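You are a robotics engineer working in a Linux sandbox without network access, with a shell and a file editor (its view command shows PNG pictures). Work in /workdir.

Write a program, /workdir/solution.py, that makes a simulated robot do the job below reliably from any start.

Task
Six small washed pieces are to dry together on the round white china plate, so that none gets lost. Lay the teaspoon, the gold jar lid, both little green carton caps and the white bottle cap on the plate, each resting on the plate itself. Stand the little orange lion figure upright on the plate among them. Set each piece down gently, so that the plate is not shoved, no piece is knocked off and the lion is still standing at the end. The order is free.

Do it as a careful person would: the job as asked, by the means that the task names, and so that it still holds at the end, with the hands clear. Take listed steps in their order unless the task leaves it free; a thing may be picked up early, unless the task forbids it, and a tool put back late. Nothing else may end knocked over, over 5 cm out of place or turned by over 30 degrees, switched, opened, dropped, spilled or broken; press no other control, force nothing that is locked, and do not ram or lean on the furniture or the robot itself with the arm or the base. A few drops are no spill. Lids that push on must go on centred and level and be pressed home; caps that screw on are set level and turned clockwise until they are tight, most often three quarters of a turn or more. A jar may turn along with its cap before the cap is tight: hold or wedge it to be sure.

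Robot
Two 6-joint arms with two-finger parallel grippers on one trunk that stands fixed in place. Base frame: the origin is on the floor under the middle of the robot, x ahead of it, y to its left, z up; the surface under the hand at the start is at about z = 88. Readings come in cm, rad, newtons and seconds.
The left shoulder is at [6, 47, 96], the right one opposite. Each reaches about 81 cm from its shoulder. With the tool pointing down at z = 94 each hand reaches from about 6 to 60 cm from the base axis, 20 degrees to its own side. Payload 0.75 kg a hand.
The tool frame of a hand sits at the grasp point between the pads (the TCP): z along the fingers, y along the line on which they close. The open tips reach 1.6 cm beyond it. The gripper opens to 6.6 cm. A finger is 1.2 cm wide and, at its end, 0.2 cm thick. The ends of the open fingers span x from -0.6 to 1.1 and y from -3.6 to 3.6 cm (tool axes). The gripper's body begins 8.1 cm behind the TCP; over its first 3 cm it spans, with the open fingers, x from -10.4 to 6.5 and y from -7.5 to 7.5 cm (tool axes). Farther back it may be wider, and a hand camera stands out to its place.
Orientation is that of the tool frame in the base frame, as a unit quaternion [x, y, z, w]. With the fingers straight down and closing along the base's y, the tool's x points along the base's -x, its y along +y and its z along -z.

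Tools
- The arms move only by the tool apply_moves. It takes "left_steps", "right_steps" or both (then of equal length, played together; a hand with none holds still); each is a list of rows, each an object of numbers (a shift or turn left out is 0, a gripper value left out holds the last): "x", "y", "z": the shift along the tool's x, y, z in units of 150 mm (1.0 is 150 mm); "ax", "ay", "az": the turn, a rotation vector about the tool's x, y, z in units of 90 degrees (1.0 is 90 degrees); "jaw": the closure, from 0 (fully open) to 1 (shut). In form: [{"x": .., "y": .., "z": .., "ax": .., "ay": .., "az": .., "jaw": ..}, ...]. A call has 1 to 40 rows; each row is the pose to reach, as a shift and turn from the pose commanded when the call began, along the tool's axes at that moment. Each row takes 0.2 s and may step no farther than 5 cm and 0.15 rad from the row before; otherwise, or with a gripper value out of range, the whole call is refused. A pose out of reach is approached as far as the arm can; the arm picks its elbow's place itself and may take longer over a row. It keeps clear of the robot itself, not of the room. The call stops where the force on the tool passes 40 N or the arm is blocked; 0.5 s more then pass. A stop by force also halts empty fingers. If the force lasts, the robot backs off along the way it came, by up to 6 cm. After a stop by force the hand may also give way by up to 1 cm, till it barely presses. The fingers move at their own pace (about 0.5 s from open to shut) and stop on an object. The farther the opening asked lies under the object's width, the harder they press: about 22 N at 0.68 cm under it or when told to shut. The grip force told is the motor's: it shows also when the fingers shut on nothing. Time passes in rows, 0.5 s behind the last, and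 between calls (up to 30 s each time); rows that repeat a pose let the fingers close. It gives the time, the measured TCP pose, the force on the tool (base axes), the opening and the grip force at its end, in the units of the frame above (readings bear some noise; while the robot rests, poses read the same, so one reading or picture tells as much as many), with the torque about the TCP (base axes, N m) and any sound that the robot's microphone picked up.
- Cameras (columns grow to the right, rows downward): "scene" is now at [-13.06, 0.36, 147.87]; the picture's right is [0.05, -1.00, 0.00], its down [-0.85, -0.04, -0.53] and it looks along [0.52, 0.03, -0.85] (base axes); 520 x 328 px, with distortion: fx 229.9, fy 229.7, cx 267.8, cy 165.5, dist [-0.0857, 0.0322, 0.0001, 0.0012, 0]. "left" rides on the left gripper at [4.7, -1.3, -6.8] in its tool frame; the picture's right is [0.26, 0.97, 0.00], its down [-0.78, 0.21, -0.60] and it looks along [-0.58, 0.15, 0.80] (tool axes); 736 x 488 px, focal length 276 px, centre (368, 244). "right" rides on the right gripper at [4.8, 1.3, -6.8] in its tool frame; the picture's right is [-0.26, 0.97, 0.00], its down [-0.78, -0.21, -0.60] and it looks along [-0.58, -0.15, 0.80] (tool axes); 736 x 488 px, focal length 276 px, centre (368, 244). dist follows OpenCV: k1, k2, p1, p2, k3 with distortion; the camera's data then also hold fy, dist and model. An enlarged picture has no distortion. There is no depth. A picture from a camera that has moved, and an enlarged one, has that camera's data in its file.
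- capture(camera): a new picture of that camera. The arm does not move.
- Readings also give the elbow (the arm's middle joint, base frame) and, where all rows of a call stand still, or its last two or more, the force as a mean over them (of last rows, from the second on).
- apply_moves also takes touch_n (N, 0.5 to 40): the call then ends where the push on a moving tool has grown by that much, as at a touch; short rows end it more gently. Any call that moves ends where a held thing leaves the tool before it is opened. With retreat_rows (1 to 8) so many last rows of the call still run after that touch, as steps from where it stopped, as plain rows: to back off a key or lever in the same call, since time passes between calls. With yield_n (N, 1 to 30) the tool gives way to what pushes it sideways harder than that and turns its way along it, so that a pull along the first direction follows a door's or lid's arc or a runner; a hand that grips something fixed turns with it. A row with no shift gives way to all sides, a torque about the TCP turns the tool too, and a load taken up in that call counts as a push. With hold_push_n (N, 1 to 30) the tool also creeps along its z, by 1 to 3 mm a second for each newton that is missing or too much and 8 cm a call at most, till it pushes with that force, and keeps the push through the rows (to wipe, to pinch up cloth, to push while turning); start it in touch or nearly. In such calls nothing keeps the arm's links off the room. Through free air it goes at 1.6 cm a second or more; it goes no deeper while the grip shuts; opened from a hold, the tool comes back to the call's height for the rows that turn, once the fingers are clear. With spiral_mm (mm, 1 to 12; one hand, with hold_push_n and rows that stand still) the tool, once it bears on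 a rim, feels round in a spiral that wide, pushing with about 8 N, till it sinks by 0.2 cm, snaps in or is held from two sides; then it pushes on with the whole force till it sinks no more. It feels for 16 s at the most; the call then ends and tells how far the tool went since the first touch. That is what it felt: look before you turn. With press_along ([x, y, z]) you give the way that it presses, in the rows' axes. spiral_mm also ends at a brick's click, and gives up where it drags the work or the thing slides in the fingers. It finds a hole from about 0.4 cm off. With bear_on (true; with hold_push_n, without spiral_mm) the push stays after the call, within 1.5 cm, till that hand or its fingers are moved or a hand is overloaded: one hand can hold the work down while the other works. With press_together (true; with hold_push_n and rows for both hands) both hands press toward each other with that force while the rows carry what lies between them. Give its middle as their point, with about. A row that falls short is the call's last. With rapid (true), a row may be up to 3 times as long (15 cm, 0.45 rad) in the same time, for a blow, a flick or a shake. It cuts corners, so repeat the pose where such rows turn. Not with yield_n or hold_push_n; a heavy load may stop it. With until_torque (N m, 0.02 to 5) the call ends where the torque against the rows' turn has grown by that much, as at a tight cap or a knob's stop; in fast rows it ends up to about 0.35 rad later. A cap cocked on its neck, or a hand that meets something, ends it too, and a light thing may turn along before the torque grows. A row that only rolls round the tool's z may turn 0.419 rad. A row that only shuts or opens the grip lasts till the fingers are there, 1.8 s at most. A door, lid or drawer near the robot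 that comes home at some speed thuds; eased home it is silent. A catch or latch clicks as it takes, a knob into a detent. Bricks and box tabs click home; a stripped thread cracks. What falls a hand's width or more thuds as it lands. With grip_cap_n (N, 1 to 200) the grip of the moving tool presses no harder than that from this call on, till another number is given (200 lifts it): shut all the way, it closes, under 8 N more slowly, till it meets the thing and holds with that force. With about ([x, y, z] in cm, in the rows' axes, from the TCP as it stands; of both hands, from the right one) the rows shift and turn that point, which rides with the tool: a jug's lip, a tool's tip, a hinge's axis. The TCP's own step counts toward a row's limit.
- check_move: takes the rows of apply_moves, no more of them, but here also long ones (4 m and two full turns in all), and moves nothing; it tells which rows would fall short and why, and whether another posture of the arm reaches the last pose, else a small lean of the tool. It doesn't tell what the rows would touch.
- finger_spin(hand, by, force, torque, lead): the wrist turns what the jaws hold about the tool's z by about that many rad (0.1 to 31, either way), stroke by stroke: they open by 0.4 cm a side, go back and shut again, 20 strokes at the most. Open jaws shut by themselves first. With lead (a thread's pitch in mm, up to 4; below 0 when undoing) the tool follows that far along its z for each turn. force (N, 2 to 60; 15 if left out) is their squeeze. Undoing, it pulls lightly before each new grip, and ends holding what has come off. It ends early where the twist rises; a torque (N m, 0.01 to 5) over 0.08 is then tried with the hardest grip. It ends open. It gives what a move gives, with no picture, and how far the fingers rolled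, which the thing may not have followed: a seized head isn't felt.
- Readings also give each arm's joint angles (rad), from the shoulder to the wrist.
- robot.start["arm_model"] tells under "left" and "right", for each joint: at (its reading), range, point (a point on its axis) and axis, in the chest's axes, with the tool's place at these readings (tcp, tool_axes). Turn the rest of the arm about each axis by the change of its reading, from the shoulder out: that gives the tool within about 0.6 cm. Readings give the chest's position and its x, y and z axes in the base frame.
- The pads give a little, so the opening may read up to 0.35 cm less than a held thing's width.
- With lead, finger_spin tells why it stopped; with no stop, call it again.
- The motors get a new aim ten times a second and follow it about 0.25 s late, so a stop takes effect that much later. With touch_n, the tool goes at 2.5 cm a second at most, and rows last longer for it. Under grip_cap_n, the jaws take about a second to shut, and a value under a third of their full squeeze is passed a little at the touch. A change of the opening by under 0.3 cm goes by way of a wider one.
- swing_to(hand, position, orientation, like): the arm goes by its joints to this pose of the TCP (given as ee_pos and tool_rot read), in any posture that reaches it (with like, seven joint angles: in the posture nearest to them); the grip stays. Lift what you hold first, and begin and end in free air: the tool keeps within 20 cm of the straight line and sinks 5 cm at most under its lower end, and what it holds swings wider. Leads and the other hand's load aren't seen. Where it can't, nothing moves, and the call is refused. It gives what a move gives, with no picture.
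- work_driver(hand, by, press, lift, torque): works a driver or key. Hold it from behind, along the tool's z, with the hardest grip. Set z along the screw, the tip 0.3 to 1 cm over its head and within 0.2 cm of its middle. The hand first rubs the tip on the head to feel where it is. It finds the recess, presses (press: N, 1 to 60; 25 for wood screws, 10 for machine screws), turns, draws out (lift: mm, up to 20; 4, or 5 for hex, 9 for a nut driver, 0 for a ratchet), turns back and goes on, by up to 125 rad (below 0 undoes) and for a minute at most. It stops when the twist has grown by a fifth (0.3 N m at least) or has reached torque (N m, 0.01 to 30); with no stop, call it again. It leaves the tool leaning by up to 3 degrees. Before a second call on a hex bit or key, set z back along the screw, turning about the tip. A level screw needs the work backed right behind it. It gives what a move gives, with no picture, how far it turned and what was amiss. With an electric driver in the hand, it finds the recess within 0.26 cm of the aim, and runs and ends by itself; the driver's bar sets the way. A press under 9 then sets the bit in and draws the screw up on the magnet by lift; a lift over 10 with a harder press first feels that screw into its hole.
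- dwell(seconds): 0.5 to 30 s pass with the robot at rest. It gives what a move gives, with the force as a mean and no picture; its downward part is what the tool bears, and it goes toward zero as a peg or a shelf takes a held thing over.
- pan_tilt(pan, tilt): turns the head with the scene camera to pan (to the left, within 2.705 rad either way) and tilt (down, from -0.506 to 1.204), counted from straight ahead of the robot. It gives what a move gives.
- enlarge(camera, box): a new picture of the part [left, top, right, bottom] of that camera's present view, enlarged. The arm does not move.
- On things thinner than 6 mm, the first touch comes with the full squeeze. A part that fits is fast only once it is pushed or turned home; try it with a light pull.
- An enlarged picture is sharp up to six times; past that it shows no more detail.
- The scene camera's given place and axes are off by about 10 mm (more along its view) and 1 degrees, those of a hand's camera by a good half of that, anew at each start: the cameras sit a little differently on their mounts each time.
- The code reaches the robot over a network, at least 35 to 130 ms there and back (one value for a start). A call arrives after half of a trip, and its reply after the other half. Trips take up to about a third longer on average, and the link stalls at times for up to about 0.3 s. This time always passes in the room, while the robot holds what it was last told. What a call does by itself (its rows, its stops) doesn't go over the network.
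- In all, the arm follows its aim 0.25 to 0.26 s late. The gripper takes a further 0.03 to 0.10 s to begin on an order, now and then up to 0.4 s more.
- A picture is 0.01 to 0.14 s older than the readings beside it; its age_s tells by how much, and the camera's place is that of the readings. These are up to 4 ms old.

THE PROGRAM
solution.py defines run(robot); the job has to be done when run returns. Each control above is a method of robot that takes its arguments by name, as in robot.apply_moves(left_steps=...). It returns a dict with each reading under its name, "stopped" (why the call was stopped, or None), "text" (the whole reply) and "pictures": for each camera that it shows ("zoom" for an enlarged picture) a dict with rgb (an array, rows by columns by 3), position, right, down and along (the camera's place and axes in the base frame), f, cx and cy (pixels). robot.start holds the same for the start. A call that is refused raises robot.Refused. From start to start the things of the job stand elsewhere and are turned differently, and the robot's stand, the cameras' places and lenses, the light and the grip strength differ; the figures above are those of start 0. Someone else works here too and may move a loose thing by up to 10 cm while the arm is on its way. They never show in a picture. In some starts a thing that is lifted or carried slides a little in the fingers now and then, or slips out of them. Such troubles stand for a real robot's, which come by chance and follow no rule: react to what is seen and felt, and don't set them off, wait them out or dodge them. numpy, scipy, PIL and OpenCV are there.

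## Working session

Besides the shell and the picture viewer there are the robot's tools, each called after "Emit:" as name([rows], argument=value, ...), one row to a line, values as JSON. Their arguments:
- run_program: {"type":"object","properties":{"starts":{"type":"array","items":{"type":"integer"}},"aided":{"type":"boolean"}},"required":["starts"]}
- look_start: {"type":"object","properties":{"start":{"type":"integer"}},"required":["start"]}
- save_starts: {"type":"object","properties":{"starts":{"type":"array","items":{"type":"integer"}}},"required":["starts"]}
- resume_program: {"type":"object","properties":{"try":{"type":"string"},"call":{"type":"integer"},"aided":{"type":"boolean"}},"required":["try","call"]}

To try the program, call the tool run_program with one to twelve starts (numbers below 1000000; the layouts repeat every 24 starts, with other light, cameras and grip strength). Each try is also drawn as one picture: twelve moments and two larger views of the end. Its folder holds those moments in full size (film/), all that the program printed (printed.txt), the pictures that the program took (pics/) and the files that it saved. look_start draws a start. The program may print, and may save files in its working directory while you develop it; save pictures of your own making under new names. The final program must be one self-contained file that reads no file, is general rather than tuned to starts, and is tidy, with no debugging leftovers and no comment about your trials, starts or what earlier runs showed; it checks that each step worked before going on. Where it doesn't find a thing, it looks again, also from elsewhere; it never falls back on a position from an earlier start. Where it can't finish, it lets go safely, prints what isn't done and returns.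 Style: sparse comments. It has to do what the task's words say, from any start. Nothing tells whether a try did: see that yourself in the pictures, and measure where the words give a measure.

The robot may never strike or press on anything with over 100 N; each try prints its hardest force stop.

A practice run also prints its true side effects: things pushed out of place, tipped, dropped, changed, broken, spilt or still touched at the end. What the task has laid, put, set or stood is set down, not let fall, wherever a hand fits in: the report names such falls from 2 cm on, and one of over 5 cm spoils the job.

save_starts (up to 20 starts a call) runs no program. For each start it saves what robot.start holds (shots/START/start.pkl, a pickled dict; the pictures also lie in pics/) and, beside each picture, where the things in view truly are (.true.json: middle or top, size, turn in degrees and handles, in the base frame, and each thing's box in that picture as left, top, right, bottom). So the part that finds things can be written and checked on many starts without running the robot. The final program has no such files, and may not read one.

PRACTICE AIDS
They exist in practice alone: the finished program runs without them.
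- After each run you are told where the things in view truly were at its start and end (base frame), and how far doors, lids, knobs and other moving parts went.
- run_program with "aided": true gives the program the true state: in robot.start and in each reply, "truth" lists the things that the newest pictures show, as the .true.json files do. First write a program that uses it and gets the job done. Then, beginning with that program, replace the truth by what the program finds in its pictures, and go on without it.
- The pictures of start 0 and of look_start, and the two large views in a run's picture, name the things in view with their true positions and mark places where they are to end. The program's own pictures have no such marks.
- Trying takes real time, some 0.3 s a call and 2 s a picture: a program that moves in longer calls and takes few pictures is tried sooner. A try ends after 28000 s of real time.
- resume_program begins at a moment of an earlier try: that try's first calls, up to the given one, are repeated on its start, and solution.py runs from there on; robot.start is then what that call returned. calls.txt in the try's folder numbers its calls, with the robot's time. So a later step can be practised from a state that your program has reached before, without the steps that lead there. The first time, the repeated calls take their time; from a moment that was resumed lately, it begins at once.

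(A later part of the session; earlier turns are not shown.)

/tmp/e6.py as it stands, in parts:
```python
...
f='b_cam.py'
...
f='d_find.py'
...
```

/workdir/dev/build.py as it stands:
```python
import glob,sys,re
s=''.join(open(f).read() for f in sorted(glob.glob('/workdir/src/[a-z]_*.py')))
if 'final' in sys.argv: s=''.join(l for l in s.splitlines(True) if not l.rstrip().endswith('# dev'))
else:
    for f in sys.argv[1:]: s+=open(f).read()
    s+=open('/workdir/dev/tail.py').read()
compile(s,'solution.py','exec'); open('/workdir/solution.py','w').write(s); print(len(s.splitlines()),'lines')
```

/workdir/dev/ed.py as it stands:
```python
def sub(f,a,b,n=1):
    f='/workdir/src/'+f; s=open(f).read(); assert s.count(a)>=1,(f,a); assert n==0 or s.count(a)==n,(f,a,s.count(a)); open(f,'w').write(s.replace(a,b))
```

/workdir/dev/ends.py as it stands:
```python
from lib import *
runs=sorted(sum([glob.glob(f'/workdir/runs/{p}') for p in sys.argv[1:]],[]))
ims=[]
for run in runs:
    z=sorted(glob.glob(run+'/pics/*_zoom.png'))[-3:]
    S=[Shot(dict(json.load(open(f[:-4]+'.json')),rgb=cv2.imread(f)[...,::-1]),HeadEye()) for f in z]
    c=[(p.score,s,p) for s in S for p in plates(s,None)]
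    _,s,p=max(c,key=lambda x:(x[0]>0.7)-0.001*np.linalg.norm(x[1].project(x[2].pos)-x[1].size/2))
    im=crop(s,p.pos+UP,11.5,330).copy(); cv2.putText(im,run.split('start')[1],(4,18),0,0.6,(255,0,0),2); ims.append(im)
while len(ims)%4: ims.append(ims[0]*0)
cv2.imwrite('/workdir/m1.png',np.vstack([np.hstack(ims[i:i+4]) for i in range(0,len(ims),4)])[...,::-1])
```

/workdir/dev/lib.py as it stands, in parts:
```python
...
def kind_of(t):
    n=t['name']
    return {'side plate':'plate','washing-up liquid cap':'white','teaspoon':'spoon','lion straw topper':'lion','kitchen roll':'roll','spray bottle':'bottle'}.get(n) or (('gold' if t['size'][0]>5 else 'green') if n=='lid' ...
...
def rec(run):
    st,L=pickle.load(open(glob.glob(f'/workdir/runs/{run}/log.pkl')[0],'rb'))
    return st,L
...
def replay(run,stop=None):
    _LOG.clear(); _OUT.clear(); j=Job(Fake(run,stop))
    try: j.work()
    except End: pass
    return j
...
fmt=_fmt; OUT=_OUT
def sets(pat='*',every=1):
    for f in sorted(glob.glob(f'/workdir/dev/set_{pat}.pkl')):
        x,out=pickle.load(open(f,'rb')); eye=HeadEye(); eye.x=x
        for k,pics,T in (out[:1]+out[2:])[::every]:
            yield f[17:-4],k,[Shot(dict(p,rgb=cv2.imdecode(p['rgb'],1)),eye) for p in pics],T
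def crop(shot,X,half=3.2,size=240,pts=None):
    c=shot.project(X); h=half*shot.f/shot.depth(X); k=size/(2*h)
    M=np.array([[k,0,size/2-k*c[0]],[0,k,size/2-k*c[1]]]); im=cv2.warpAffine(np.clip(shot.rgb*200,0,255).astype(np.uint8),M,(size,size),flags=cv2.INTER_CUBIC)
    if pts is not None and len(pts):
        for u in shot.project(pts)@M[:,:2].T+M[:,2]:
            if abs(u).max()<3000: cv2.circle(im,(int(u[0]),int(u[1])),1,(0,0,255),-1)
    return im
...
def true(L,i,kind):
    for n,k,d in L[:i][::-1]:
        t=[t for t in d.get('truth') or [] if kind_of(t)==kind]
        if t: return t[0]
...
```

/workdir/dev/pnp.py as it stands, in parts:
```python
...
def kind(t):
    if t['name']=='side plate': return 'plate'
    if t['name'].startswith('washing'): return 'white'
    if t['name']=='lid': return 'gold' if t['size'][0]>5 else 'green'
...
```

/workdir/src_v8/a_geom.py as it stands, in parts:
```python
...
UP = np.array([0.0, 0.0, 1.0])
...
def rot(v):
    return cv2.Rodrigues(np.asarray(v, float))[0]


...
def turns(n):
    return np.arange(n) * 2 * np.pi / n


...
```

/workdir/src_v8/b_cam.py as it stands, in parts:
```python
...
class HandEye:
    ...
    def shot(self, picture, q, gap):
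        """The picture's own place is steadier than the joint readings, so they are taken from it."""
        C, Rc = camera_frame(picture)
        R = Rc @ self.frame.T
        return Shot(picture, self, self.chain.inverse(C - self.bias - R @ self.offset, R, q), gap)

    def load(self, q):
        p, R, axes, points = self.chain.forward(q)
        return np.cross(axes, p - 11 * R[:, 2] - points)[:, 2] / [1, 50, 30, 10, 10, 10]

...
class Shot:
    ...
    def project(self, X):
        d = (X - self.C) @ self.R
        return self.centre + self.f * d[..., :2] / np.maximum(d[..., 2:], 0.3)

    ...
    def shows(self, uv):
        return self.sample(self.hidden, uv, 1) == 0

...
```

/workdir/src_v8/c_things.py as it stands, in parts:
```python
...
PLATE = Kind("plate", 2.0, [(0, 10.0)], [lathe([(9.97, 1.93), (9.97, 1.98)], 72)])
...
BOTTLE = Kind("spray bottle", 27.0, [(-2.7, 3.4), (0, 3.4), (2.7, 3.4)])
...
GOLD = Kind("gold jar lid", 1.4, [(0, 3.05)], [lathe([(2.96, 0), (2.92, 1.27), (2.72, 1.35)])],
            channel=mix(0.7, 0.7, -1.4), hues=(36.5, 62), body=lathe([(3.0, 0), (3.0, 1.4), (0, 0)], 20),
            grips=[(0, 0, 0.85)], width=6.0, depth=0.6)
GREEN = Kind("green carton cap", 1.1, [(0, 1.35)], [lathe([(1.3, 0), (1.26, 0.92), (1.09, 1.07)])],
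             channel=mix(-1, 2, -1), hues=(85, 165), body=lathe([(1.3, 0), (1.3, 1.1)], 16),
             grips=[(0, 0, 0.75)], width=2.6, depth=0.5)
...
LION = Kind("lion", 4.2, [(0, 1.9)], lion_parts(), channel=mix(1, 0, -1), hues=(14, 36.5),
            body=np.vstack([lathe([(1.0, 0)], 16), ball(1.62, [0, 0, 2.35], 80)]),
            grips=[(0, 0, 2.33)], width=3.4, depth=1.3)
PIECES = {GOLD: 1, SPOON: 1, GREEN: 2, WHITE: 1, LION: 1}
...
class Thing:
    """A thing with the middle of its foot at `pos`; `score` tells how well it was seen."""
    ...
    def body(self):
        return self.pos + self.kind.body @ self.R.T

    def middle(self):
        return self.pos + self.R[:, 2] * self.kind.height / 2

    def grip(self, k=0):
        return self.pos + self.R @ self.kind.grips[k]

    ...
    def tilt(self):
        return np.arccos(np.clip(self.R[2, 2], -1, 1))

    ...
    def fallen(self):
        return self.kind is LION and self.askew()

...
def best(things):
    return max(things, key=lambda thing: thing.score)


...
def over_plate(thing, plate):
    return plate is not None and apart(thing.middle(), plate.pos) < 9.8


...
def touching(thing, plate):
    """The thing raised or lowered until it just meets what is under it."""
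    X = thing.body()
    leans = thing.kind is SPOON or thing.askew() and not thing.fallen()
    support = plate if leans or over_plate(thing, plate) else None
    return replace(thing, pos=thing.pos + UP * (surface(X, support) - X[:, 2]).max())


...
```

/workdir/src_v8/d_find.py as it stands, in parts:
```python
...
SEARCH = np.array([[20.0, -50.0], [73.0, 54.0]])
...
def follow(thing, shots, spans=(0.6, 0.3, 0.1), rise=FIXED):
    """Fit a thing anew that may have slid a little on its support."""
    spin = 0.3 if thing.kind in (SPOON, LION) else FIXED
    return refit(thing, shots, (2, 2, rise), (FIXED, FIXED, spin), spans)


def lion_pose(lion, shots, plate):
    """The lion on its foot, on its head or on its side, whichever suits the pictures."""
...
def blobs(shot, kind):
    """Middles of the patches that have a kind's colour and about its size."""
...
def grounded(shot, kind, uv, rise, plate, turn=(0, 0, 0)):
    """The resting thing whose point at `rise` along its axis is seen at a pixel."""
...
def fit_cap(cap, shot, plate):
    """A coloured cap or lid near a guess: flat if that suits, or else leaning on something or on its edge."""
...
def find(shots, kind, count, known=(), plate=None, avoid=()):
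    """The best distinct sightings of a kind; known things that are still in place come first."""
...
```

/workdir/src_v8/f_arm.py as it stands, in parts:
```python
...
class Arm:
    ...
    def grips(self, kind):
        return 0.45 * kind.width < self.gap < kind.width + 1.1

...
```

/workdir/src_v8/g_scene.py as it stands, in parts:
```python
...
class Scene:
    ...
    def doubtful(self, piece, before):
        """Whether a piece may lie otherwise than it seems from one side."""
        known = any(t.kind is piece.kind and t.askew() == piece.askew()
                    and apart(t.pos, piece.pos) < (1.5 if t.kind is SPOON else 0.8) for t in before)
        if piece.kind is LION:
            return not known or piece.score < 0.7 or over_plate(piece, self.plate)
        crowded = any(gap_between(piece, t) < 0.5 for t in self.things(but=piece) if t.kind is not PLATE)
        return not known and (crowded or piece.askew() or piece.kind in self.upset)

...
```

```bash
cd /workdir; cp dev/final_v8.py solution.py; grep -v " glide \| sink " runs/032_start216/dev.txt | cut -c1-420 | tail -45; diff <(cut -d' ' -f1,4 runs/031_start216/calls.txt) <(cut -d' ' -f1,4 runs/032_start216/calls.txt) | head -8; sed -n 1,3p runs/031_start216/calls.txt
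```

```text
 89 seen <plate 42.78,-5.99,88.00 yaw0 tilt0 s1.00> <kitch 65.50,26.25,88.00 yaw0 tilt0 s0.00> <spray 66.19,-22.71,88.00 yaw90 tilt0 s0.00> <tap 57.00,-57.50,88.00 yaw0 tilt0 s0.00> <gold 46.81,-9.49,88.97 yaw-38 tilt7 s0.97> <teasp 42.57,-6.05,88.74 yaw62 tilt1 s0.99> <green 39.72,16.04,88.00 yaw0 tilt0 s1.00> <green 40.86,-20.02,88.00 yaw-0 tilt0 s1.00> <white 30.71,11.95,88.00 yaw0 tilt0 s1.00> <lion 56.69,3.79,89
 89 plan left <green 39.72,16.04,88.00 yaw0 tilt0 s1.00> -> <green 35.42,-4.75,89.52 yaw10 tilt0 s0.00> twist 0.00 lean 0.30 gap 4.6 cost 0.71
 91 sight <green 39.72,16.04,88.00 yaw0 tilt0 s1.00> <green 39.74,16.02,88.10 yaw0 tilt0 s0.98> False
 93 sight <green 39.74,16.02,88.10 yaw0 tilt0 s0.98> <green 39.73,16.09,88.20 yaw-0 tilt0 s1.00> False
 95 grasp [ 0.04 -0.01  0.04] [39.59 16.22 90.05 -0.74  0.3   0.  ]
 96 gap 2.58
100 plate <plate 42.77,-5.98,88.00 yaw0 tilt0 s1.00> [-0.01  0.01  0.  ]
101 load <green 35.37,-4.77,91.07 yaw16 tilt0 s0.00> <green 35.48,-4.79,91.06 yaw16 tilt2 s1.00>
103 load <green 35.43,-4.81,90.89 yaw16 tilt0 s0.00> <green 35.43,-4.81,90.89 yaw16 tilt1 s1.00>
105 put -0.07 [-0.03  0.01 -0.03] <green 35.44,-4.76,89.69 yaw16 tilt1 s0.00> <plate 42.77,-5.98,88.00 yaw0 tilt0 s1.00>
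113 seen <plate 42.78,-5.99,88.00 yaw0 tilt0 s1.00> <kitch 65.50,26.25,88.00 yaw0 tilt0 s0.00> <spray 66.19,-22.71,88.00 yaw90 tilt0 s0.00> <tap 57.00,-57.50,88.00 yaw0 tilt0 s0.00> <gold 46.81,-9.49,88.97 yaw-38 tilt7 s0.98> <teasp 42.56,-6.05,88.74 yaw62 tilt1 s1.00> <green 40.86,-20.02,88.00 yaw-0 tilt0 s1.00> <green 35.50,-4.87,89.08 yaw18 tilt19 s1.00> <white 30.71,11.95,88.00 yaw0 tilt0 s1.00> <lion 56.70,3.79,
113 plan right <green 40.86,-20.02,88.00 yaw-0 tilt0 s1.00> -> <green 48.50,-3.84,89.02 yaw11 tilt0 s0.00> twist 0.00 lean 0.30 gap 4.6 cost 2.40
115 sight <green 40.86,-20.02,88.00 yaw-0 tilt0 s1.00> <green 40.78,-20.08,88.06 yaw0 tilt0 s0.97> False
117 sight <green 40.78,-20.08,88.06 yaw0 tilt0 s0.97> <green 40.74,-20.08,88.11 yaw-0 tilt0 s1.00> False
119 grasp [-0.06  0.07  0.04] [ 40.6  -20.19  89.99   0.66   0.3    0.  ]
120 gap 2.60
124 plate <plate 42.78,-5.99,88.00 yaw0 tilt0 s1.00> [-0. -0.  0.]
125 load <green 48.54,-3.83,91.74 yaw25 tilt0 s0.00> <green 48.54,-3.81,91.75 yaw25 tilt0 s1.00>
127 load <green 48.44,-3.85,90.41 yaw25 tilt0 s0.00> <green 48.43,-3.87,90.42 yaw25 tilt1 s1.00>
130 put -0.11 [-0.02 -0.01  0.01] <green 48.52,-3.84,89.19 yaw25 tilt1 s0.00> <plate 42.78,-5.99,88.00 yaw0 tilt0 s1.00>
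138 seen <plate 42.84,-6.04,88.00 yaw0 tilt0 s1.00> <kitch 65.50,26.25,88.00 yaw0 tilt0 s0.00> <spray 66.19,-22.71,88.00 yaw90 tilt0 s0.00> <tap 57.00,-57.50,88.00 yaw0 tilt0 s0.00> <gold 46.92,-9.48,88.97 yaw-38 tilt7 s0.97> <teasp 42.64,-6.09,88.74 yaw63 tilt1 s1.00> <green 35.54,-5.04,89.08 yaw18 tilt19 s1.00> <green 48.65,-3.62,88.82 yaw25 tilt9 s1.00> <white 30.71,11.95,88.00 yaw0 tilt0 s1.00> <lion 56.69,3.79,8
138 plan left <white 30.71,11.95,88.00 yaw0 tilt0 s1.00> -> <white 41.25,0.93,89.55 yaw-37 tilt0 s0.00> twist 0.00 lean 0.30 gap 5.4 cost 0.60
140 sight <white 30.71,11.95,88.00 yaw0 tilt0 s1.00> <white 30.74,12.00,88.05 yaw-0 tilt0 s1.00> False
142 sight <white 30.74,12.00,88.05 yaw-0 tilt0 s1.00> <white 30.75,12.03,88.05 yaw0 tilt0 s0.96> False
144 grasp [-0.03  0.   -0.05] [30.7  12.1  89.99 -0.96  0.3   0.  ]
145 gap 3.33
149 plate <plate 42.84,-6.02,88.00 yaw0 tilt0 s1.00> [-0.    0.01  0.  ]
153 put -0.01 [-0.03 -0.03 -0.09] <white 41.27,0.98,89.64 yaw2 tilt0 s0.00> <plate 42.84,-6.02,88.00 yaw0 tilt0 s1.00>
161 seen <plate 42.84,-6.04,88.00 yaw0 tilt0 s1.00> <kitch 65.50,26.00,88.00 yaw0 tilt0 s0.00> <spray 66.19,-22.71,88.00 yaw90 tilt0 s0.00> <tap 57.00,-57.50,88.00 yaw0 tilt0 s0.00> <gold 46.93,-9.48,88.97 yaw-38 tilt7 s0.97> <teasp 42.64,-6.09,88.74 yaw63 tilt1 s1.00> <green 35.54,-5.04,89.08 yaw18 tilt19 s1.00> <green 48.64,-3.61,88.82 yaw25 tilt9 s0.98> <white 41.35,0.98,89.08 yaw2 tilt15 s0.76> <lion 56.70,3.79,8
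161 plan left <lion 56.70,3.79,89.31 yaw-68 tilt81 s1.00> -> <lion 38.13,27.91,89.24 yaw-98 tilt81 s0.00> twist 0.46 lean 0.88 gap 5.4 cost 9.47
163 sight <lion 56.70,3.79,89.31 yaw-68 tilt81 s1.00> <lion 56.22,3.68,89.80 yaw-68 tilt81 s0.49> False
163 trouble the lion is not seen where it was
168 seen <plate 42.84,-6.04,88.00 yaw0 tilt0 s1.00> <kitch 65.50,26.00,88.00 yaw0 tilt0 s0.00> <spray 66.19,-22.71,88.00 yaw90 tilt0 s0.00> <tap 57.00,-57.50,88.00 yaw0 tilt0 s0.00> <gold 46.94,-9.48,88.97 yaw-38 tilt7 s0.97> <teasp 42.64,-6.09,88.74 yaw63 tilt1 s1.00> <green 35.55,-5.03,89.08 yaw18 tilt19 s1.00> <green 48.64,-3.62,88.82 yaw25 tilt9 s0.98> <white 41.35,0.98,89.08 yaw2 tilt15 s0.76> <lion 56.69,3.79,8
172 inspect <lion 56.69,3.79,89.31 yaw-68 tilt81 s1.00> <lion 58.33,3.76,88.00 yaw36 tilt0 s0.93>
173 plan left <lion 58.33,3.76,88.00 yaw36 tilt0 s1.00> -> <lion 39.69,-3.64,88.62 yaw-9 tilt0 s0.00> twist 0.00 lean 0.65 gap 5.4 cost 3.40
175 sight <lion 58.33,3.76,88.00 yaw36 tilt0 s1.00> <lion 58.16,3.88,88.12 yaw34 tilt0 s0.97> False
177 sight <lion 58.16,3.88,88.12 yaw34 tilt0 s0.97> <lion 58.16,3.91,88.13 yaw34 tilt0 s0.98> False
179 grasp [ 0.   -0.06  0.18] [58.12  3.95 90.79 -0.69  0.65  0.  ]
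180 gap 3.10
184 plate <plate 42.84,-6.03,88.00 yaw0 tilt0 s0.98> [0.   0.01 0.  ]
185 load <lion 39.84,-3.61,91.36 yaw-35 tilt0 s0.00> <lion 39.86,-3.61,91.51 yaw-36 tilt1 s0.99>
187 load <lion 39.68,-3.54,89.96 yaw-36 tilt0 s0.00> <lion 39.68,-3.53,89.94 yaw-36 tilt1 s1.00>
192 put 0.14 [-0.05  0.07 -0.04] <lion 39.75,-3.70,88.66 yaw-36 tilt0 s0.00> <plate 42.84,-6.03,88.00 yaw0 tilt0 s0.98>
200 seen <plate 42.84,-6.04,88.00 yaw0 tilt0 s1.00> <kitch 65.50,26.25,88.00 yaw0 tilt0 s0.00> <spray 66.19,-22.71,88.00 yaw90 tilt0 s0.00> <tap 57.00,-57.50,88.00 yaw0 tilt0 s0.00> <gold 46.94,-9.48,88.97 yaw-38 tilt7 s0.98> <teasp 42.70,-6.08,88.73 yaw63 tilt1 s0.97> <green 35.55,-5.04,89.08 yaw18 tilt19 s1.00> <green 48.65,-3.62,88.82 yaw25 tilt9 s0.98> <white 41.37,0.97,89.08 yaw2 tilt15 s0.81> <lion 39.73,-3.76,
204 inspect <lion 39.73,-3.76,88.62 yaw-34 tilt0 s0.96> <lion 39.70,-3.76,88.62 yaw-35 tilt0 s0.89>
46,47c46,47
< 46 capture
< 47 apply_moves
---
> 46 apply_moves
> 47 capture
52,57c52,57
< 52 capture
1 1.6 s swing_to
2 3.1 s swing_to
3 4.4 s pan_tilt
```

```bash
cd /workdir; grep -n "lion" runs/032_start216/dev.txt | grep " seen " | sed 's/.*\(^[0-9]*: *[0-9]* seen\).*\(<lion[^>]*>\).*/\1 \2/' | head -20; grep -n "def lion_pose" -A42 src/*.py | cut -d- -f3- ; grep -n "^def candidates" -A42 src/*.py | cut -d- -f3-; grep -n "^def close_pose" -A25 src/*.py | cut -d- -f3-
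```

```text
1:  8 seen <lion 62.23,4.27,89.02 yaw42 tilt74 s1.00>
18: 42 seen <lion 62.24,4.26,89.02 yaw41 tilt74 s1.00>
20: 42 seen <lion 56.62,3.76,89.31 yaw-67 tilt81 s1.00>
43: 68 seen <lion 56.70,3.79,89.31 yaw-68 tilt81 s1.00>
61: 89 seen <lion 56.69,3.79,89.31 yaw-68 tilt81 s1.00>
82:113 seen <lion 56.70,3.79,89.31 yaw-68 tilt81 s1.00>
104:138 seen <lion 56.69,3.79,89.31 yaw-68 tilt81 s1.00>
124:161 seen <lion 56.70,3.79,89.31 yaw-68 tilt81 s1.00>
128:163 trouble the lion is not seen where it was
130:168 seen <lion 56.69,3.79,89.31 yaw-68 tilt81 s1.00>
158:200 seen <lion 39.73,-3.76,88.62 yaw-34 tilt0 s0.96>
src/d_find.py:53:def lion_pose(lion, shots, plate):
    """The lion on its foot, on its head or on its side, whichever suits the pictures."""
    def guesses(tilt, ways):
        attitudes = [rot(way * UP) @ rot([0, tilt, 0]) @ rot(roll * UP) for way in ways for roll in turns(8)]
        return [touching(Thing(LION, lion.grip() - R @ LION.grips[0], R), plate) for R in attitudes]

    standing = best(follow(guess, shots) for guess in guesses(0, [0]))
    if standing.score > 0.8:
        return standing
    upturned = best(follow(guess, shots, (1.5, 0.8, 0.4, 0.2, 0.1)) for guess in guesses(np.pi, [0]))
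    rough = [refit(guess, shots, (2, 2, 0.5), (0.6,) * 3, (1.0, 0.5, 0.25)) for guess in guesses(1.45, turns(12))]
    rough.sort(key=lambda t: -t.score)
    lying = [refit(t, shots, (1, 1, 0.5), (0.4,) * 3, (0.4, 0.2, 0.1, 0.1)) for t in rough[:12]]
    return best([standing, upturned] + lying)


def any_guise(fit, piece, *arguments):
    """The best fit of a piece by any outline that it may show."""
    kinds = (WHITE, WHITE_SILHOUETTE, WHITE_HOLLOW) if piece.kind is WHITE else (piece.kind,)
    return replace(best(fit(replace(piece, kind=kind), *arguments) for kind in kinds), kind=piece.kind)


def piece_pose(piece, shots, plate):
    """A piece that may lie askew or on top of another, seen from two sides."""
    level = resting(replace(piece, R=rot(piece.yaw() * UP)), plate)
    return best(any_guise(refit, guess, shots, (1, 1, 1), (0.3,) * 3, (0.9, 0.5, 0.25, 0.1))
                for guess in (piece, level, replace(level, pos=level.pos + UP)))


def close_pose(piece, shot, spans):
    """A piece under the hand. Little of the spoon shows there, and that tells nothing along its length."""
    if piece.kind is SPOON:
        return refit(piece, [shot], (0.1, 2, FIXED), (FIXED, FIXED, 0.3), spans + (0.3, 0.3), rot(piece.yaw() * UP))
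    return any_guise(follow, piece, [shot], spans + (0.22, 0.1), 0.15)


def dazzled(shot, piece):
    """Whether a picture is too bright around a white piece to show it."""
    uv = shot.project(piece.pos + lathe([(2.5, 0)], 24))[None]
    shown = shot.shows(uv)
    return piece.kind is WHITE and shot.sample(shot.burnt, uv)[shown].sum() > 0.3 * shown.sum()


src/d_find.py:247:def candidates(shot, kind, plate, avoid):
    if kind is PLATE:
        return list(plates(shot, plate))
    if kind.hues:
        things = [grounded(shot, kind, uv, kind.height / 2, plate) for uv in blobs(shot, kind)]
    else:
        things = (spoons if kind is SPOON else white_caps)(shot, plate)
    things = [t for t in things if (t.pos[:2] > SEARCH[0] + 4).all() and (t.pos[:2] < SEARCH[1] - 4).all()
              and (shot.q is None or shot.depth(t.pos) < 35) and all(gap_between(t, other) > -1.0 for other in avoid)]
    if kind is LION:
        return [lion_pose(t, [shot], plate) for t in things]
    return [fit_cap(t, shot, plate) for t in things] if kind.hues else things


def track(thing, shots, plate):
    """The best sighting of a known thing near its last place. The spoon and the coloured caps,
    which may show faintly, earn more trust where they are expected."""
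    if thing.kind is SPOON:
        seen = best(fit_spoon(thing, shot, plate) for shot in shots)
    else:
        seen = best(any_guise(follow, thing, [shot]) for shot in shots)
    expected = thing.kind in (SPOON, GREEN, GOLD) and thing.score > SURE and apart(seen.pos, thing.pos) < 1.5
    return replace(seen, score=np.sqrt(seen.score)) if expected else seen


def find(shots, kind, count, known=(), plate=None, avoid=()):
    """The best distinct sightings of a kind; known things that are still in place come first."""
    tracked = [track(thing, shots, plate) for thing in known]
    sure = [t for t in tracked if t.score > 0.75]
    if len(sure) < count or len(sure) > 1 and apart(sure[0].pos, sure[1].pos) < 2.0:
        for shot in shots:
            if kind not in shot.sightings:
                shot.sightings[kind] = candidates(shot, kind, plate, avoid)
            tracked += shot.sightings[kind]
    chosen = []
    for thing in sorted(tracked, key=lambda t: (t not in sure, -t.score)):
        if thing.score > 0.45 and all(apart(thing.middle(), t.middle()) > 2.0 for t in chosen):
            chosen.append(thing)
    return chosen[:count]


def tall_things(shot):
    """The kitchen roll, known by its top and its dark core, the spray bottle, by its label,
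src/d_find.py:82:def close_pose(piece, shot, spans):
    """A piece under the hand. Little of the spoon shows there, and that tells nothing along its length."""
    if piece.kind is SPOON:
        return refit(piece, [shot], (0.1, 2, FIXED), (FIXED, FIXED, 0.3), spans + (0.3, 0.3), rot(piece.yaw() * UP))
    return any_guise(follow, piece, [shot], spans + (0.22, 0.1), 0.15)


def dazzled(shot, piece):
    """Whether a picture is too bright around a white piece to show it."""
    uv = shot.project(piece.pos + lathe([(2.5, 0)], 24))[None]
    shown = shot.shows(uv)
    return piece.kind is WHITE and shot.sample(shot.burnt, uv)[shown].sum() > 0.3 * shown.sum()


def load_pose(load, shot, axes):
    """A held piece, which may have slid or swung between the pads; y is their closing line."""
    turn = (0.3,) * 3 if load.kind is LION else (0.03, 0.2, FIXED)
    return refit(load, [shot], (0.5, 0.15, 0.4), turn, (0.8, 0.4, 0.2, 0.1, 0.1), axes)


def coloured(shot, hues):
    hue, saturation, value = cv2.split(cv2.cvtColor(shot.rgb, cv2.COLOR_RGB2HSV))
    mask = (hue > hues[0]) & (hue < hues[1]) & (saturation > 0.52) & (value > 0.12) & (shot.hidden == 0)
    return cv2.morphologyEx(mask.astype(np.uint8), cv2.MORPH_OPEN, np.ones((3, 3), np.uint8))
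```

```bash
cd /workdir; ls src; grep -n "^def " src/d_*.py src/c_*.py src/e_*.py; cat dev/lib.py; cat dev/chk.py; ls shots | wc -l; ls shots | tr '\n' ' ' | cut -c1-600
```

```text
a_geom.py
b_cam.py
c_things.py
d_find.py
e_cal.py
f_arm.py
g_scene.py
h_plan.py
i_job.py
src/d_find.py:10:def robust_step(rows, residuals, scale, x, spread):
src/d_find.py:17:def refit(thing, shots, shift=(2, 2, FIXED), turn=(FIXED,) * 3, spans=(0.6, 0.3, 0.1), axes=np.eye(3)):
src/d_find.py:47:def follow(thing, shots, spans=(0.6, 0.3, 0.1), rise=FIXED):
src/d_find.py:53:def lion_pose(lion, shots, plate):
src/d_find.py:69:def any_guise(fit, piece, *arguments):
src/d_find.py:75:def piece_pose(piece, shots, plate):
src/d_find.py:82:def close_pose(piece, shot, spans):
src/d_find.py:89:def dazzled(shot, piece):
src/d_find.py:96:def load_pose(load, shot, axes):
src/d_find.py:102:def coloured(shot, hues):
src/d_find.py:108:def blobs(shot, kind):
src/d_find.py:120:def peaks(score, least, count):
src/d_find.py:126:def ring_score(rgb, valid, radius, blur=0.8):
src/d_find.py:138:def grounded(shot, kind, uv, rise, plate, turn=(0, 0, 0)):
src/d_find.py:148:def fit_cap(cap, shot, plate):
src/d_find.py:163:def plates(shot, former):
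src/d_find.py:172:def white_caps(shot, plate):
src/d_find.py:185:def spoon_kernels(angle, step):
src/d_find.py:196:def spoon_score(spoon, shot):
src/d_find.py:219:def fit_spoon(spoon, shot, plate):
src/d_find.py:235:def spoons(shot, plate, step=0.25):
src/d_find.py:247:def candidates(shot, kind, plate, avoid):
src/d_find.py:261:def track(thing, shots, plate):
src/d_find.py:272:def find(shots, kind, count, known=(), plate=None, avoid=()):
src/d_find.py:288:def tall_things(shot):
src/c_things.py:22:def ball(radii, centre, n=160):
src/c_things.py:29:def lion_parts():
src/c_things.py:40:def spoon_line(x):
src/c_things.py:46:def spoon_parts():
src/c_things.py:130:def best(things):
src/c_things.py:134:def gap_between(a, b):
src/c_things.py:139:def dish(r):
src/c_things.py:144:def surface(X, plate):
src/c_things.py:150:def over_plate(thing, plate):
src/c_things.py:154:def within_plate(thing, plate, margin=0.0):
src/c_things.py:159:def touching(thing, plate):
src/c_things.py:167:def resting(thing, plate):
src/e_cal.py:5:def finger_outline(shot):
src/e_cal.py:11:def find_fingers(eye, shots):
src/e_cal.py:22:def rough_sighting(shot, thing):
src/e_cal.py:33:def calibrate(shots, things):
import glob,pickle,json,sys,time
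for _f in sorted(glob.glob('/workdir/src/[a-z]_*.py')): exec(compile(open(_f).read(),_f,'exec'))
from an import load,montage
np.set_printoptions(precision=2,suppress=True,linewidth=200)
def show(shot,pts=(),col=(255,0,0),im=None):
    im=np.clip(shot.rgb*200,0,255).astype(np.uint8) if im is None else im
    for u in pts:
        if abs(u).max()<3000: cv2.circle(im,(int(round(u[0])),int(round(u[1]))),0,col,-1)
    return im
def kind_of(t):
    n=t['name']
    return {'side plate':'plate','washing-up liquid cap':'white','teaspoon':'spoon','lion straw topper':'lion','kitchen roll':'roll','spray bottle':'bottle'}.get(n) or (('gold' if t['size'][0]>5 else 'green') if n=='lid' else None)
exec(open('/workdir/dev/tail.py').read().split('class _Rec')[0])
cv2.setNumThreads(1)
def rec(run):
    st,L=pickle.load(open(glob.glob(f'/workdir/runs/{run}/log.pkl')[0],'rb'))
    return st,L
def pic_of(d):
    k,v=list(d['pictures'].items())[0]; return dict(v,rgb=cv2.imdecode(v['rgb'],1))
class End(BaseException): pass
class Fake:
    Refused=RuntimeError
    def __init__(s,run,stop=None):
        s.start,s.L=rec(run); s.i=0; s.stop=stop or len(s.L)
    def __getattr__(s,name):
        def call(**kw):
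            if s.i>=s.stop: raise End
            n,k,d=s.L[s.i]; s.i+=1; _LOG.append(0)
            if n!=name: print('diverged at',s.i,n,name); raise End
            return dict(d,pictures={k:dict(v,rgb=cv2.imdecode(v['rgb'],1)) for k,v in d['pictures'].items()})
        return call
def replay(run,stop=None):
    _LOG.clear(); _OUT.clear(); j=Job(Fake(run,stop))
    try: j.work()
    except End: pass
    return j
def lags(run):
    st,L=rec(run); out=[]; ch={h:Chain(st['arm_model'][h],np.array(st['chest position'])) for h in('left','right')}; cmd={}; last={}
    for i,(n,kw,d) in enumerate(L):
        if n=='swing_to':
            h=kw['hand']; cmd[h]=np.array(kw['position']),Rotation.from_quat(kw['orientation']).as_matrix(); last[h]=np.array(d[h+'_joint angles'])[JOINTS]
        if n=='apply_moves':
            h='left' if 'left_steps' in kw else 'right'; rows=kw[h+'_steps']; r=rows[-1]; p,R=cmd[h]; q=np.array(d[h+'_joint angles'])[JOINTS]
            o0=ch[h].inverse(p,R,last[h]); cmd[h]=p+R@np.array([r['x'],r['y'],r['z']])*15,R@rot(np.array([r['ax'],r['ay'],r['az']])*np.pi/2)
            o=ch[h].inverse(*cmd[h],q); out.append((i+1,h,len(rows),q-last[h],o-o0,q-o,apart(ch[h].forward(q)[3][4],ch[h].shoulder),d)); last[h]=q
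    return out
fmt=_fmt; OUT=_OUT
def sets(pat='*',every=1):
    for f in sorted(glob.glob(f'/workdir/dev/set_{pat}.pkl')):
        x,out=pickle.load(open(f,'rb')); eye=HeadEye(); eye.x=x
        for k,pics,T in (out[:1]+out[2:])[::every]:
            yield f[17:-4],k,[Shot(dict(p,rgb=cv2.imdecode(p['rgb'],1)),eye) for p in pics],T
def crop(shot,X,half=3.2,size=240,pts=None):
    c=shot.project(X); h=half*shot.f/shot.depth(X); k=size/(2*h)
    M=np.array([[k,0,size/2-k*c[0]],[0,k,size/2-k*c[1]]]); im=cv2.warpAffine(np.clip(shot.rgb*200,0,255).astype(np.uint8),M,(size,size),flags=cv2.INTER_CUBIC)
    if pts is not None and len(pts):
        for u in shot.project(pts)@M[:,:2].T+M[:,2]:
            if abs(u).max()<3000: cv2.circle(im,(int(u[0]),int(u[1])),1,(0,0,255),-1)
    return im
def shots_of(j,L,a,b=None):
    out=[]
    for i,(n,k,d) in list(enumerate(L))[:b]:
        if 'left_joint angles' in d:
            for arm in j.arms: arm.read(d)
        if i>=a and d['pictures']:
            if n=='enlarge': out.append((i+1,Shot(pic_of(d),j.head)))
            elif k['camera']!='scene':
                arm=j.arms[k['camera']=='right']; out.append((i+1,arm.eye.shot(pic_of(d),arm.q,arm.gap)))
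    return out
def true(L,i,kind):
    for n,k,d in L[:i][::-1]:
        t=[t for t in d.get('truth') or [] if kind_of(t)==kind]
        if t: return t[0]
class Rig:
    def __init__(s,run):
        st,s.L=rec(run); c=pickle.load(open(f'/workdir/dev/cal_{run}.pkl','rb')); s.head=HeadEye(); s.head.x=c[0]
        r=type('R',(),dict(start=st)); s.arms=[Arm(r,h) for h in('left','right')]
        for a,v in zip(s.arms,c[1:]): a.eye.x,a.eye.offset,a.eye.bias,a.eye.frame=v
def views(run):
    j=Rig(run); off,out=pickle.load(open(f'/workdir/dev/idx_{run}.pkl','rb')); S=dict(shots_of(j,j.L,8))
    for i,P,T in out: yield i,S[i],Thing(PLATE,np.r_[P['plate']['centre'][:2]+off,88]),P['spoon'],T,off
from lib import *
# end state of aided runs from the truth of the last pictures
for run in sys.argv[1:]:
    st,L=rec(run); last={}
    for n,k,d in L:
        T=d.get('truth') or []
        G=[t for t in T if kind_of(t)=='green']
        if len(G)==2: last['g1'],last['g2']=G
        for t in T:
            if kind_of(t) in('plate','gold','white','spoon','lion'): last[kind_of(t)]=t
    P=np.array(last['plate']['centre']); P0=[t for t in st['truth'] if kind_of(t)=='plate']
    print(run,len(L),'plate moved %.1f'%apart(P,P0[0]['centre']) if P0 else '',' '.join('%s r%.1f z%.1f t%s'%(k,apart(t['centre'],P),t['centre'][2],t.get('tilt')) for k,t in last.items() if k!='plate'))
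124
0 1 10 1000 1001 1002 1003 1004 1005 1006 1007 1008 1009 1010 1011 1012 1013 1014 1015 1016 1017 1018 1019 1020 1021 1022 1023 1024 1025 1026 1027 1028 1029 1030 1031 1032 1033 1034 1035 1036 1037 1038 1039 1040 1041 1042 1043 1044 1045 1046 1047 1048 1049 1050 1051 1052 1053 1054 1055 1056 1057 1058 1059 1060 1061 1062 1063 1064 1065 1066 1067 1068 1069 1070 1071 1072 1073 1074 1075 1076 1077 1078 1079 1080 1081 1082 1083 1084 1085 1086 1087 1088 1089 1090 1091 1092 1093 1094 1095 1096 1097 1098 1099 11 12 13 14 15 16 17 18 19 2 20 21 22 23 3 4 5 6 7 8 9 
```

```bash
cd /workdir/dev; sed -n 17,52p ../src/d_find.py; sed -n 108,147p ../src/d_find.py; cat > t71.py <<'E'
from lib import *
ims=[]
for stop in (8,42):
    j=replay('032_start216',stop)
    st,L=rec('032_start216')
    print(stop,[fmt(t) for t in j.scene.pieces if t.kind is LION], true(L,stop,'lion'))
    for s in j.scene.tiles:
        for uv in blobs(s,LION):
            t=grounded(s,LION,uv,LION.height/2,j.scene.plate)
            if not ((t.pos[:2] > SEARCH[0] + 4).all() and (t.pos[:2] < SEARCH[1] - 4).all()): continue
            G=[touching(Thing(LION,t.grip()-R@LION.grips[0],R),j.scene.plate) for R in [rot(r*UP) for r in turns(8)]]
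            F=[follow(g,[s]) for g in G]
            print(' blob',fmt(t),' standing',[round(f.score,2) for f in F],fmt(best(F)),' any',fmt(lion_pose(t,[s],j.scene.plate)))
            ims.append(crop(s,t.middle(),6,300,best(F).body()[::3]))
            ims.append(crop(s,t.middle(),6,300))
while len(ims)%4: ims.append(ims[0]*0)
cv2.imwrite('/workdir/m1.png',np.vstack([np.hstack(ims[i:i+4]) for i in range(0,len(ims),4)])[...,::-1])
E
python t71.py
```

```text
def refit(thing, shots, shift=(2, 2, FIXED), turn=(FIXED,) * 3, spans=(0.6, 0.3, 0.1), axes=np.eye(3)):
    """Shift and turn a thing, by about as much as allowed along the axes, until its outline lies
    on edges that are sought within the spans. Its score is the share of outline that does."""
    thing, x = replace(thing, score=0.0), np.zeros(6)
    for span in spans:
        found, seen, total = [], 0, 0
        for shot in shots:
            pixels = np.clip(span * shot.f / max(shot.depth(thing.middle()), 5), 2, 30)
            outline = shot.outline(thing.parts())
            X, uv, normals, count = shot.edges(*outline, thing.kind.channel, pixels)
            found.append((shot, (X - thing.pos) @ thing.R, uv, normals, np.full(len(X), pixels / 3)))
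            seen, total = seen + count, total + len(outline[0])
        scale = np.hstack([f[4] for f in found])
        if len(scale) < 6:
            return thing
        for _ in range(3):
            rows, residuals, pivot = [], [], thing.middle()
            for shot, own, uv, normals, _ in found:
                X = thing.pos + own @ thing.R.T
                r, g = shot.misfit(X, uv, normals)
                rows.append(np.c_[g @ axes, np.cross(X - pivot, g) @ axes])
                residuals.append(r)
            step = robust_step(np.vstack(rows), np.hstack(residuals), scale, x, np.r_[shift, turn])
            x += step
            Q = rot(axes @ step[3:])
            thing.pos, thing.R = pivot + axes @ step[:3] + Q @ (thing.pos - pivot), Q @ thing.R
    thing.score = (np.abs(np.hstack(residuals)) < 1.6 * scale).sum() / max(seen, 0.4 * total)
    return thing


def follow(thing, shots, spans=(0.6, 0.3, 0.1), rise=FIXED):
    """Fit a thing anew that may have slid a little on its support."""
    spin = 0.3 if thing.kind in (SPOON, LION) else FIXED
    return refit(thing, shots, (2, 2, rise), (FIXED, FIXED, spin), spans)


def blobs(shot, kind):
    """Middles of the patches that have a kind's colour and about its size."""
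    for patch in cv2.findContours(coloured(shot, kind.hues), cv2.RETR_EXTERNAL, cv2.CHAIN_APPROX_SIMPLE)[0]:
        moments = cv2.moments(cv2.convexHull(patch))
        uv = np.array([moments["m10"], moments["m01"]]) / moments["m00"]
        pos = shot.ground(uv, COUNTER + kind.height / 2) - UP * kind.height / 2
        if shot.depth(pos) < 100:
            hull = cv2.convexHull(shot.project(pos + np.vstack(kind.parts)).astype(np.float32))
            if 0.3 < moments["m00"] / cv2.contourArea(hull) < 1.8:
                yield uv


def peaks(score, least, count):
    """Rows and columns of the highest local maxima."""
    cells = np.argwhere((score == cv2.dilate(score, np.ones((15, 15), np.uint8))) & (score > least))
    return sorted(map(tuple, cells), key=lambda cell: -score[cell])[:count]


def ring_score(rgb, valid, radius, blur=0.8):
    """How much each pixel looks like the middle of a bright disc, from -1 to 1."""
    grey = cv2.GaussianBlur(np.log(rgb.mean(2) + 0.05), (0, 0), blur)
    gy, gx = np.gradient(grey)
    gain = cv2.erode(valid.astype(np.float32), np.ones((5, 5), np.uint8)) / (np.hypot(gx, gy) + 0.012)
    y, x = np.mgrid[-int(radius) - 3:int(radius) + 4, -int(radius) - 3:int(radius) + 4]
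    r = np.hypot(x, y) + 1e-6
    band = np.exp(-0.5 * ((r - radius) / blur) ** 2)
    band /= band.sum() * r
    return -cv2.filter2D(gx * gain, -1, x * band) - cv2.filter2D(gy * gain, -1, y * band)


def grounded(shot, kind, uv, rise, plate, turn=(0, 0, 0)):
    """The resting thing whose point at `rise` along its axis is seen at a pixel."""
    thing = Thing(kind, shot.ground(uv, COUNTER + 1.0 + rise) - rise * rot(turn)[:, 2], rot(turn))
    for _ in range(3):
        thing = resting(thing, plate)
        point = thing.pos + rise * thing.R[:, 2]
        thing.pos = thing.pos + shot.ground(uv, point[2]) - point
    return thing


8 ['<lion 62.23,4.27,89.02 yaw42 tilt74 s1.00>'] {'name': 'lion straw topper', 'centre': [57.4, 3.8, 90.0], 'size': [3.4, 3.3, 4.0], 'yaw': 34.0, 'tilt': 0, 'foot_top_z': [88.0, 92.0]}
 blob <lion 59.57,4.31,88.00 yaw0 tilt0 s0.00>  standing [0.0, 0.0, 0.0, 0.0, np.float64(0.55), np.float64(0.32), 0.0, 0.0] <lion 60.07,3.74,88.00 yaw-179 tilt0 s0.55>  any <lion 62.23,4.27,89.02 yaw42 tilt74 s1.00>
 blob <lion 59.19,3.57,88.00 yaw0 tilt0 s0.00>  standing [np.float64(0.78), np.float64(1.0), np.float64(0.39), np.float64(0.52), np.float64(0.59), np.float64(0.61), np.float64(0.46), np.float64(0.45)] <lion 59.43,3.47,88.00 yaw37 tilt0 s1.00>  any <lion 59.43,3.47,88.00 yaw37 tilt0 s1.00>
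42 ['<lion 56.62,3.76,89.31 yaw-67 tilt81 s1.00>'] {'name': 'lion straw topper', 'centre': [57.4, 3.8, 90.0], 'size': [3.4, 3.3, 4.0], 'yaw': 34.0, 'tilt': 0, 'foot_top_z': [88.0, 92.0]}
 blob <lion 58.41,4.70,88.00 yaw0 tilt0 s0.00>  standing [np.float64(0.58), 0.0, 0.0, np.float64(0.43), np.float64(0.73), np.float64(0.61), 0.0, np.float64(0.28)] <lion 58.76,4.11,88.00 yaw-178 tilt0 s0.73>  any <lion 56.62,3.76,89.31 yaw-67 tilt81 s1.00>
 blob <lion 57.95,3.97,88.00 yaw0 tilt0 s0.00>  standing [np.float64(0.75), np.float64(1.0), np.float64(0.4), np.float64(0.4), np.float64(0.63), np.float64(0.67), np.float64(0.42), np.float64(0.42)] <lion 58.17,3.89,88.00 yaw33 tilt0 s1.00>  any <lion 58.17,3.89,88.00 yaw33 tilt0 s1.00>
 blob <lion 67.04,-21.02,88.00 yaw0 tilt0 s0.00>  standing [0.0, np.float64(0.29), 0.0, 0.0, 0.0, 0.0, np.float64(0.4), np.float64(0.27)] <lion 67.77,-20.83,88.00 yaw-88 tilt0 s0.40>  any <lion 69.44,-19.37,88.95 yaw-43 tilt69 s0.82>
 blob <lion 67.44,-21.66,88.00 yaw0 tilt0 s0.00>  standing [0.0, np.float64(0.21), np.float64(0.35), 0.0, 0.0, 0.0, 0.0, np.float64(0.29)] <lion 68.04,-21.86,88.00 yaw89 tilt0 s0.35>  any <lion 69.38,-20.19,88.92 yaw143 tilt66 s0.73>
```

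View /workdir/m1.png

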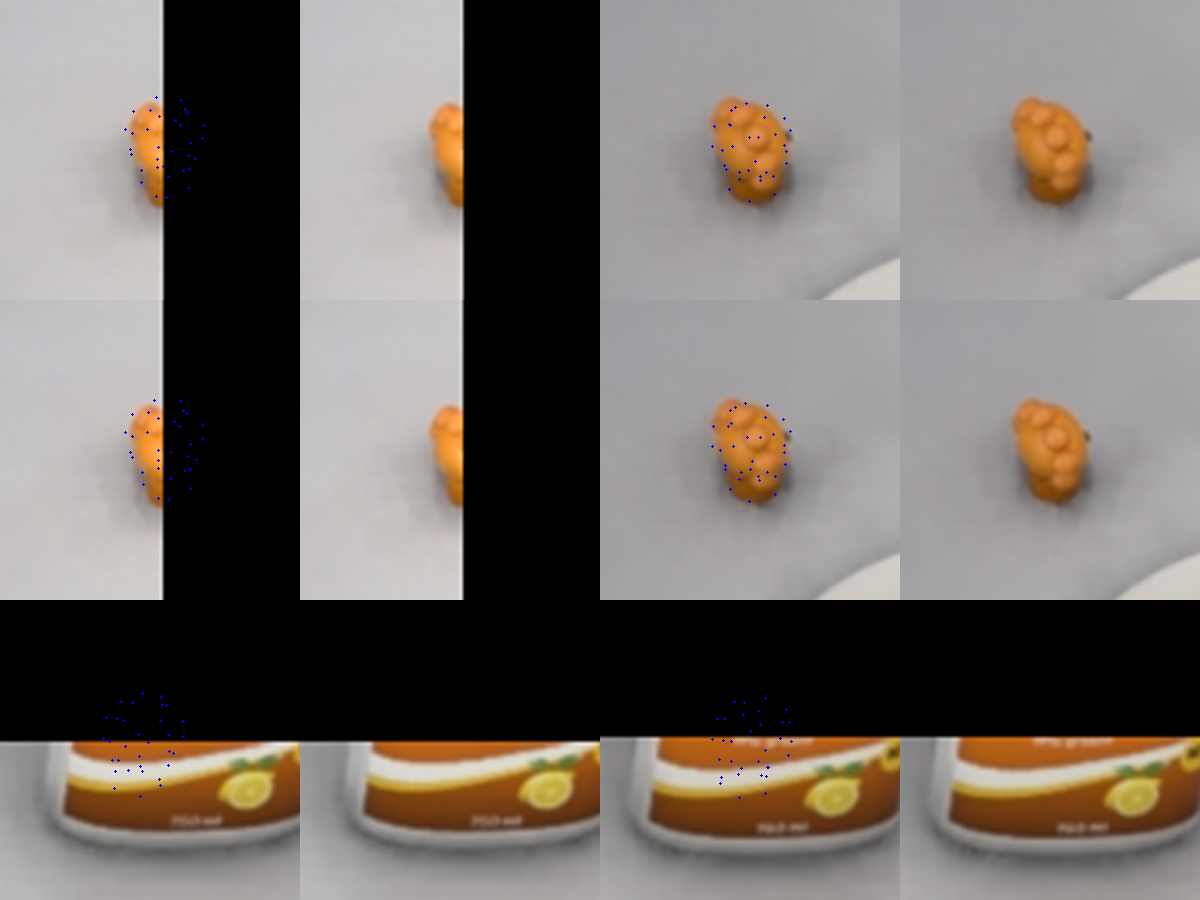

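```bash
cd /workdir; cp -r src src_v8_backup 2>/dev/null; grep -n "^SURE" src/*.py; grep -n "def shows" -A8 src/b_cam.py; grep -n "self.size" src/b_cam.py; sed -n 148,162p src/d_find.py; grep -n "def body" -A4 src/c_things.py; ls dev/set_*.pkl | wc -l; cat dev/t70.py | head -40; nproc
```

```text
src/d_find.py:7:SURE = 0.62
152:    def shows(self, uv):
153-        return self.sample(self.hidden, uv, 1) == 0
154-
155-    def top_view(self, area, z, step, channel=None):
156-        """The picture laid on the plane at z: pixels, where they are valid, and their places."""
157-        x, y = np.meshgrid(*(np.arange(low, high, step) for low, high in zip(*area)))
158-        X = np.dstack([x, y, np.full_like(x, z)])
159-        uv = self.project(X)
160-        image = self.layer(channel) if channel else self.rgb
107:        self.size, self.layers = np.array(rgb.shape[1::-1]), {}
200:        seen = ((line > 0) & (line < self.size - 1)).all((1, 2))
def fit_cap(cap, shot, plate):
    """A coloured cap or lid near a guess: flat if that suits, or else leaning on something or on its edge."""
    level = follow(cap, [shot])
    if level.score > 0.75:
        return level
    uv, rise = shot.project(cap.middle()), cap.kind.height / 2
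    tilted = best(refit(grounded(shot, cap.kind, uv, rise, plate, tilt * flat(way)), [shot],
                        (2, 2, FIXED), (0.2,) * 3, (0.9, 0.5, 0.25, 0.1))
                  for tilt in (0.6, 1.5) for way in turns(8))
    if tilted.score < max(level.score + 0.15, 0.7):
        return level
    return replace(grounded(shot, cap.kind, shot.project(tilted.middle()), rise, plate, rotvec(tilted.R)),
                   score=tilted.score)


91:    def body(self):
92-        return self.pos + self.kind.body @ self.R.T
93-
94-    def middle(self):
95-        return self.pos + self.R[:, 2] * self.kind.height / 2
6
from sim import *
j,what=scenario('fallplate',6); c=j.scene; P=j.planner; lion=c.pieces[-1]
print([ (fmt(t),round(gap_between(t,lion),1)) for t in c.pieces[:-1]],fmt(c.plate))
for drop in ([],[WHITE],[WHITE,GREEN],[WHITE,SPOON],[SPOON],[GREEN]):
    o=[t for t in c.things(but=lion) if t.kind not in drop]; print([k.name for k in drop],bool(P.onward(lion,o)))
2
```

```bash
cd /workdir/dev; mv ../src_v8_backup ./src_v8_backup; cat > t72.py <<'E'
from lib import *
out={}
for name,k,S,T in sets():
    P=next(iter(find(S,PLATE,1)),None)
    out[name,k]=[(t.kind.name,np.round(t.pos,2),round(float(t.tilt()),2),round(float(t.score),2)) for kind in (GOLD,GREEN,LION) for t in find(S,kind,PIECES[kind],(),P,[Thing(BOTTLE,np.r_[t['centre'][:2],88]) for t in (T if isinstance(T,list) else []) if kind_of(t)=='bottle'])]
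pickle.dump(out,open(sys.argv[1],'wb')); print(len(out))
E
time python t72.py before.pkl
python - <<'E'
from ed import sub
sub('d_find.py','''    if kind is LION:
        return [lion_pose(t, [shot], plate) for t in things]
    return [fit_cap(t, shot, plate) for t in things] if kind.hues else things
''','''    if not kind.hues:
        return things
    things = [lion_pose(t, [shot], plate) if kind is LION else fit_cap(t, shot, plate) for t in things]
    # A part of an outline suits many attitudes, so it counts for less.
    return [t if shot.shows(shot.project(t.body())[None]).all() else replace(t, score=0.75 * t.score) for t in things]
''')
sub('g_scene.py','''            return not known or piece.score < 0.7 or over_plate(piece, self.plate)''','''            return not known or piece.score < 0.7 or piece.fallen() or over_plate(piece, self.plate)''')
E
time python t72.py after.pkl
python - <<'E'
import pickle,numpy as np
a,b=[pickle.load(open(f,'rb')) for f in('before.pkl','after.pkl')]
for k in a:
    A,B=[sorted(x[k],key=lambda t:(t[0],round(t[1][1]))) for x in(a,b)]
    if len(A)!=len(B): print(k,'count',A,B); continue
    for s,t in zip(A,B):
        if np.abs(s[1]-t[1]).max()>0.15 or abs(s[2]-t[2])>0.1 or abs(s[3]-t[3])>0.1: print(k,s,t)
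E
python t71.py | grep -v blob
```

```text
53
53
8 ['<lion 59.43,3.47,88.00 yaw37 tilt0 s1.00>'] {'name': 'lion straw topper', 'centre': [57.4, 3.8, 90.0], 'size': [3.4, 3.3, 4.0], 'yaw': 34.0, 'tilt': 0, 'foot_top_z': [88.0, 92.0]}
42 ['<lion 58.17,3.89,88.00 yaw33 tilt0 s1.00>'] {'name': 'lion straw topper', 'centre': [57.4, 3.8, 90.0], 'size': [3.4, 3.3, 4.0], 'yaw': 34.0, 'tilt': 0, 'foot_top_z': [88.0, 92.0]}
real	1m29.563s
user	1m29.207s
sys	0m0.218s

real	1m14.796s
user	1m14.632s
sys	0m0.124s
```

```bash
cd /workdir/dev; python build.py final; cp ../solution.py final_v9.py; diff final_v8.py final_v9.py; awk 'length>120' ../solution.py | wc -l; sed -i 's/^    _,s,p=max(c.*/    _,s,p=max(c,key=lambda x:(x[0]>0.5)-0.01*np.linalg.norm(x[1].project(x[2].pos)-x[1].size\/2))/' ends.py
```

```text
1835 lines
756,758c756,760
<     if kind is LION:
<         return [lion_pose(t, [shot], plate) for t in things]
<     return [fit_cap(t, shot, plate) for t in things] if kind.hues else things
---
>     if not kind.hues:
>         return things
>     things = [lion_pose(t, [shot], plate) if kind is LION else fit_cap(t, shot, plate) for t in things]
>     # A part of an outline suits many attitudes, so it counts for less.
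>     return [t if shot.shows(shot.project(t.body())[None]).all() else replace(t, score=0.75 * t.score) for t in things]
1121c1123
<             return not known or piece.score < 0.7 or over_plate(piece, self.plate)
---
>             return not known or piece.score < 0.7 or piece.fallen() or over_plate(piece, self.plate)
0
```

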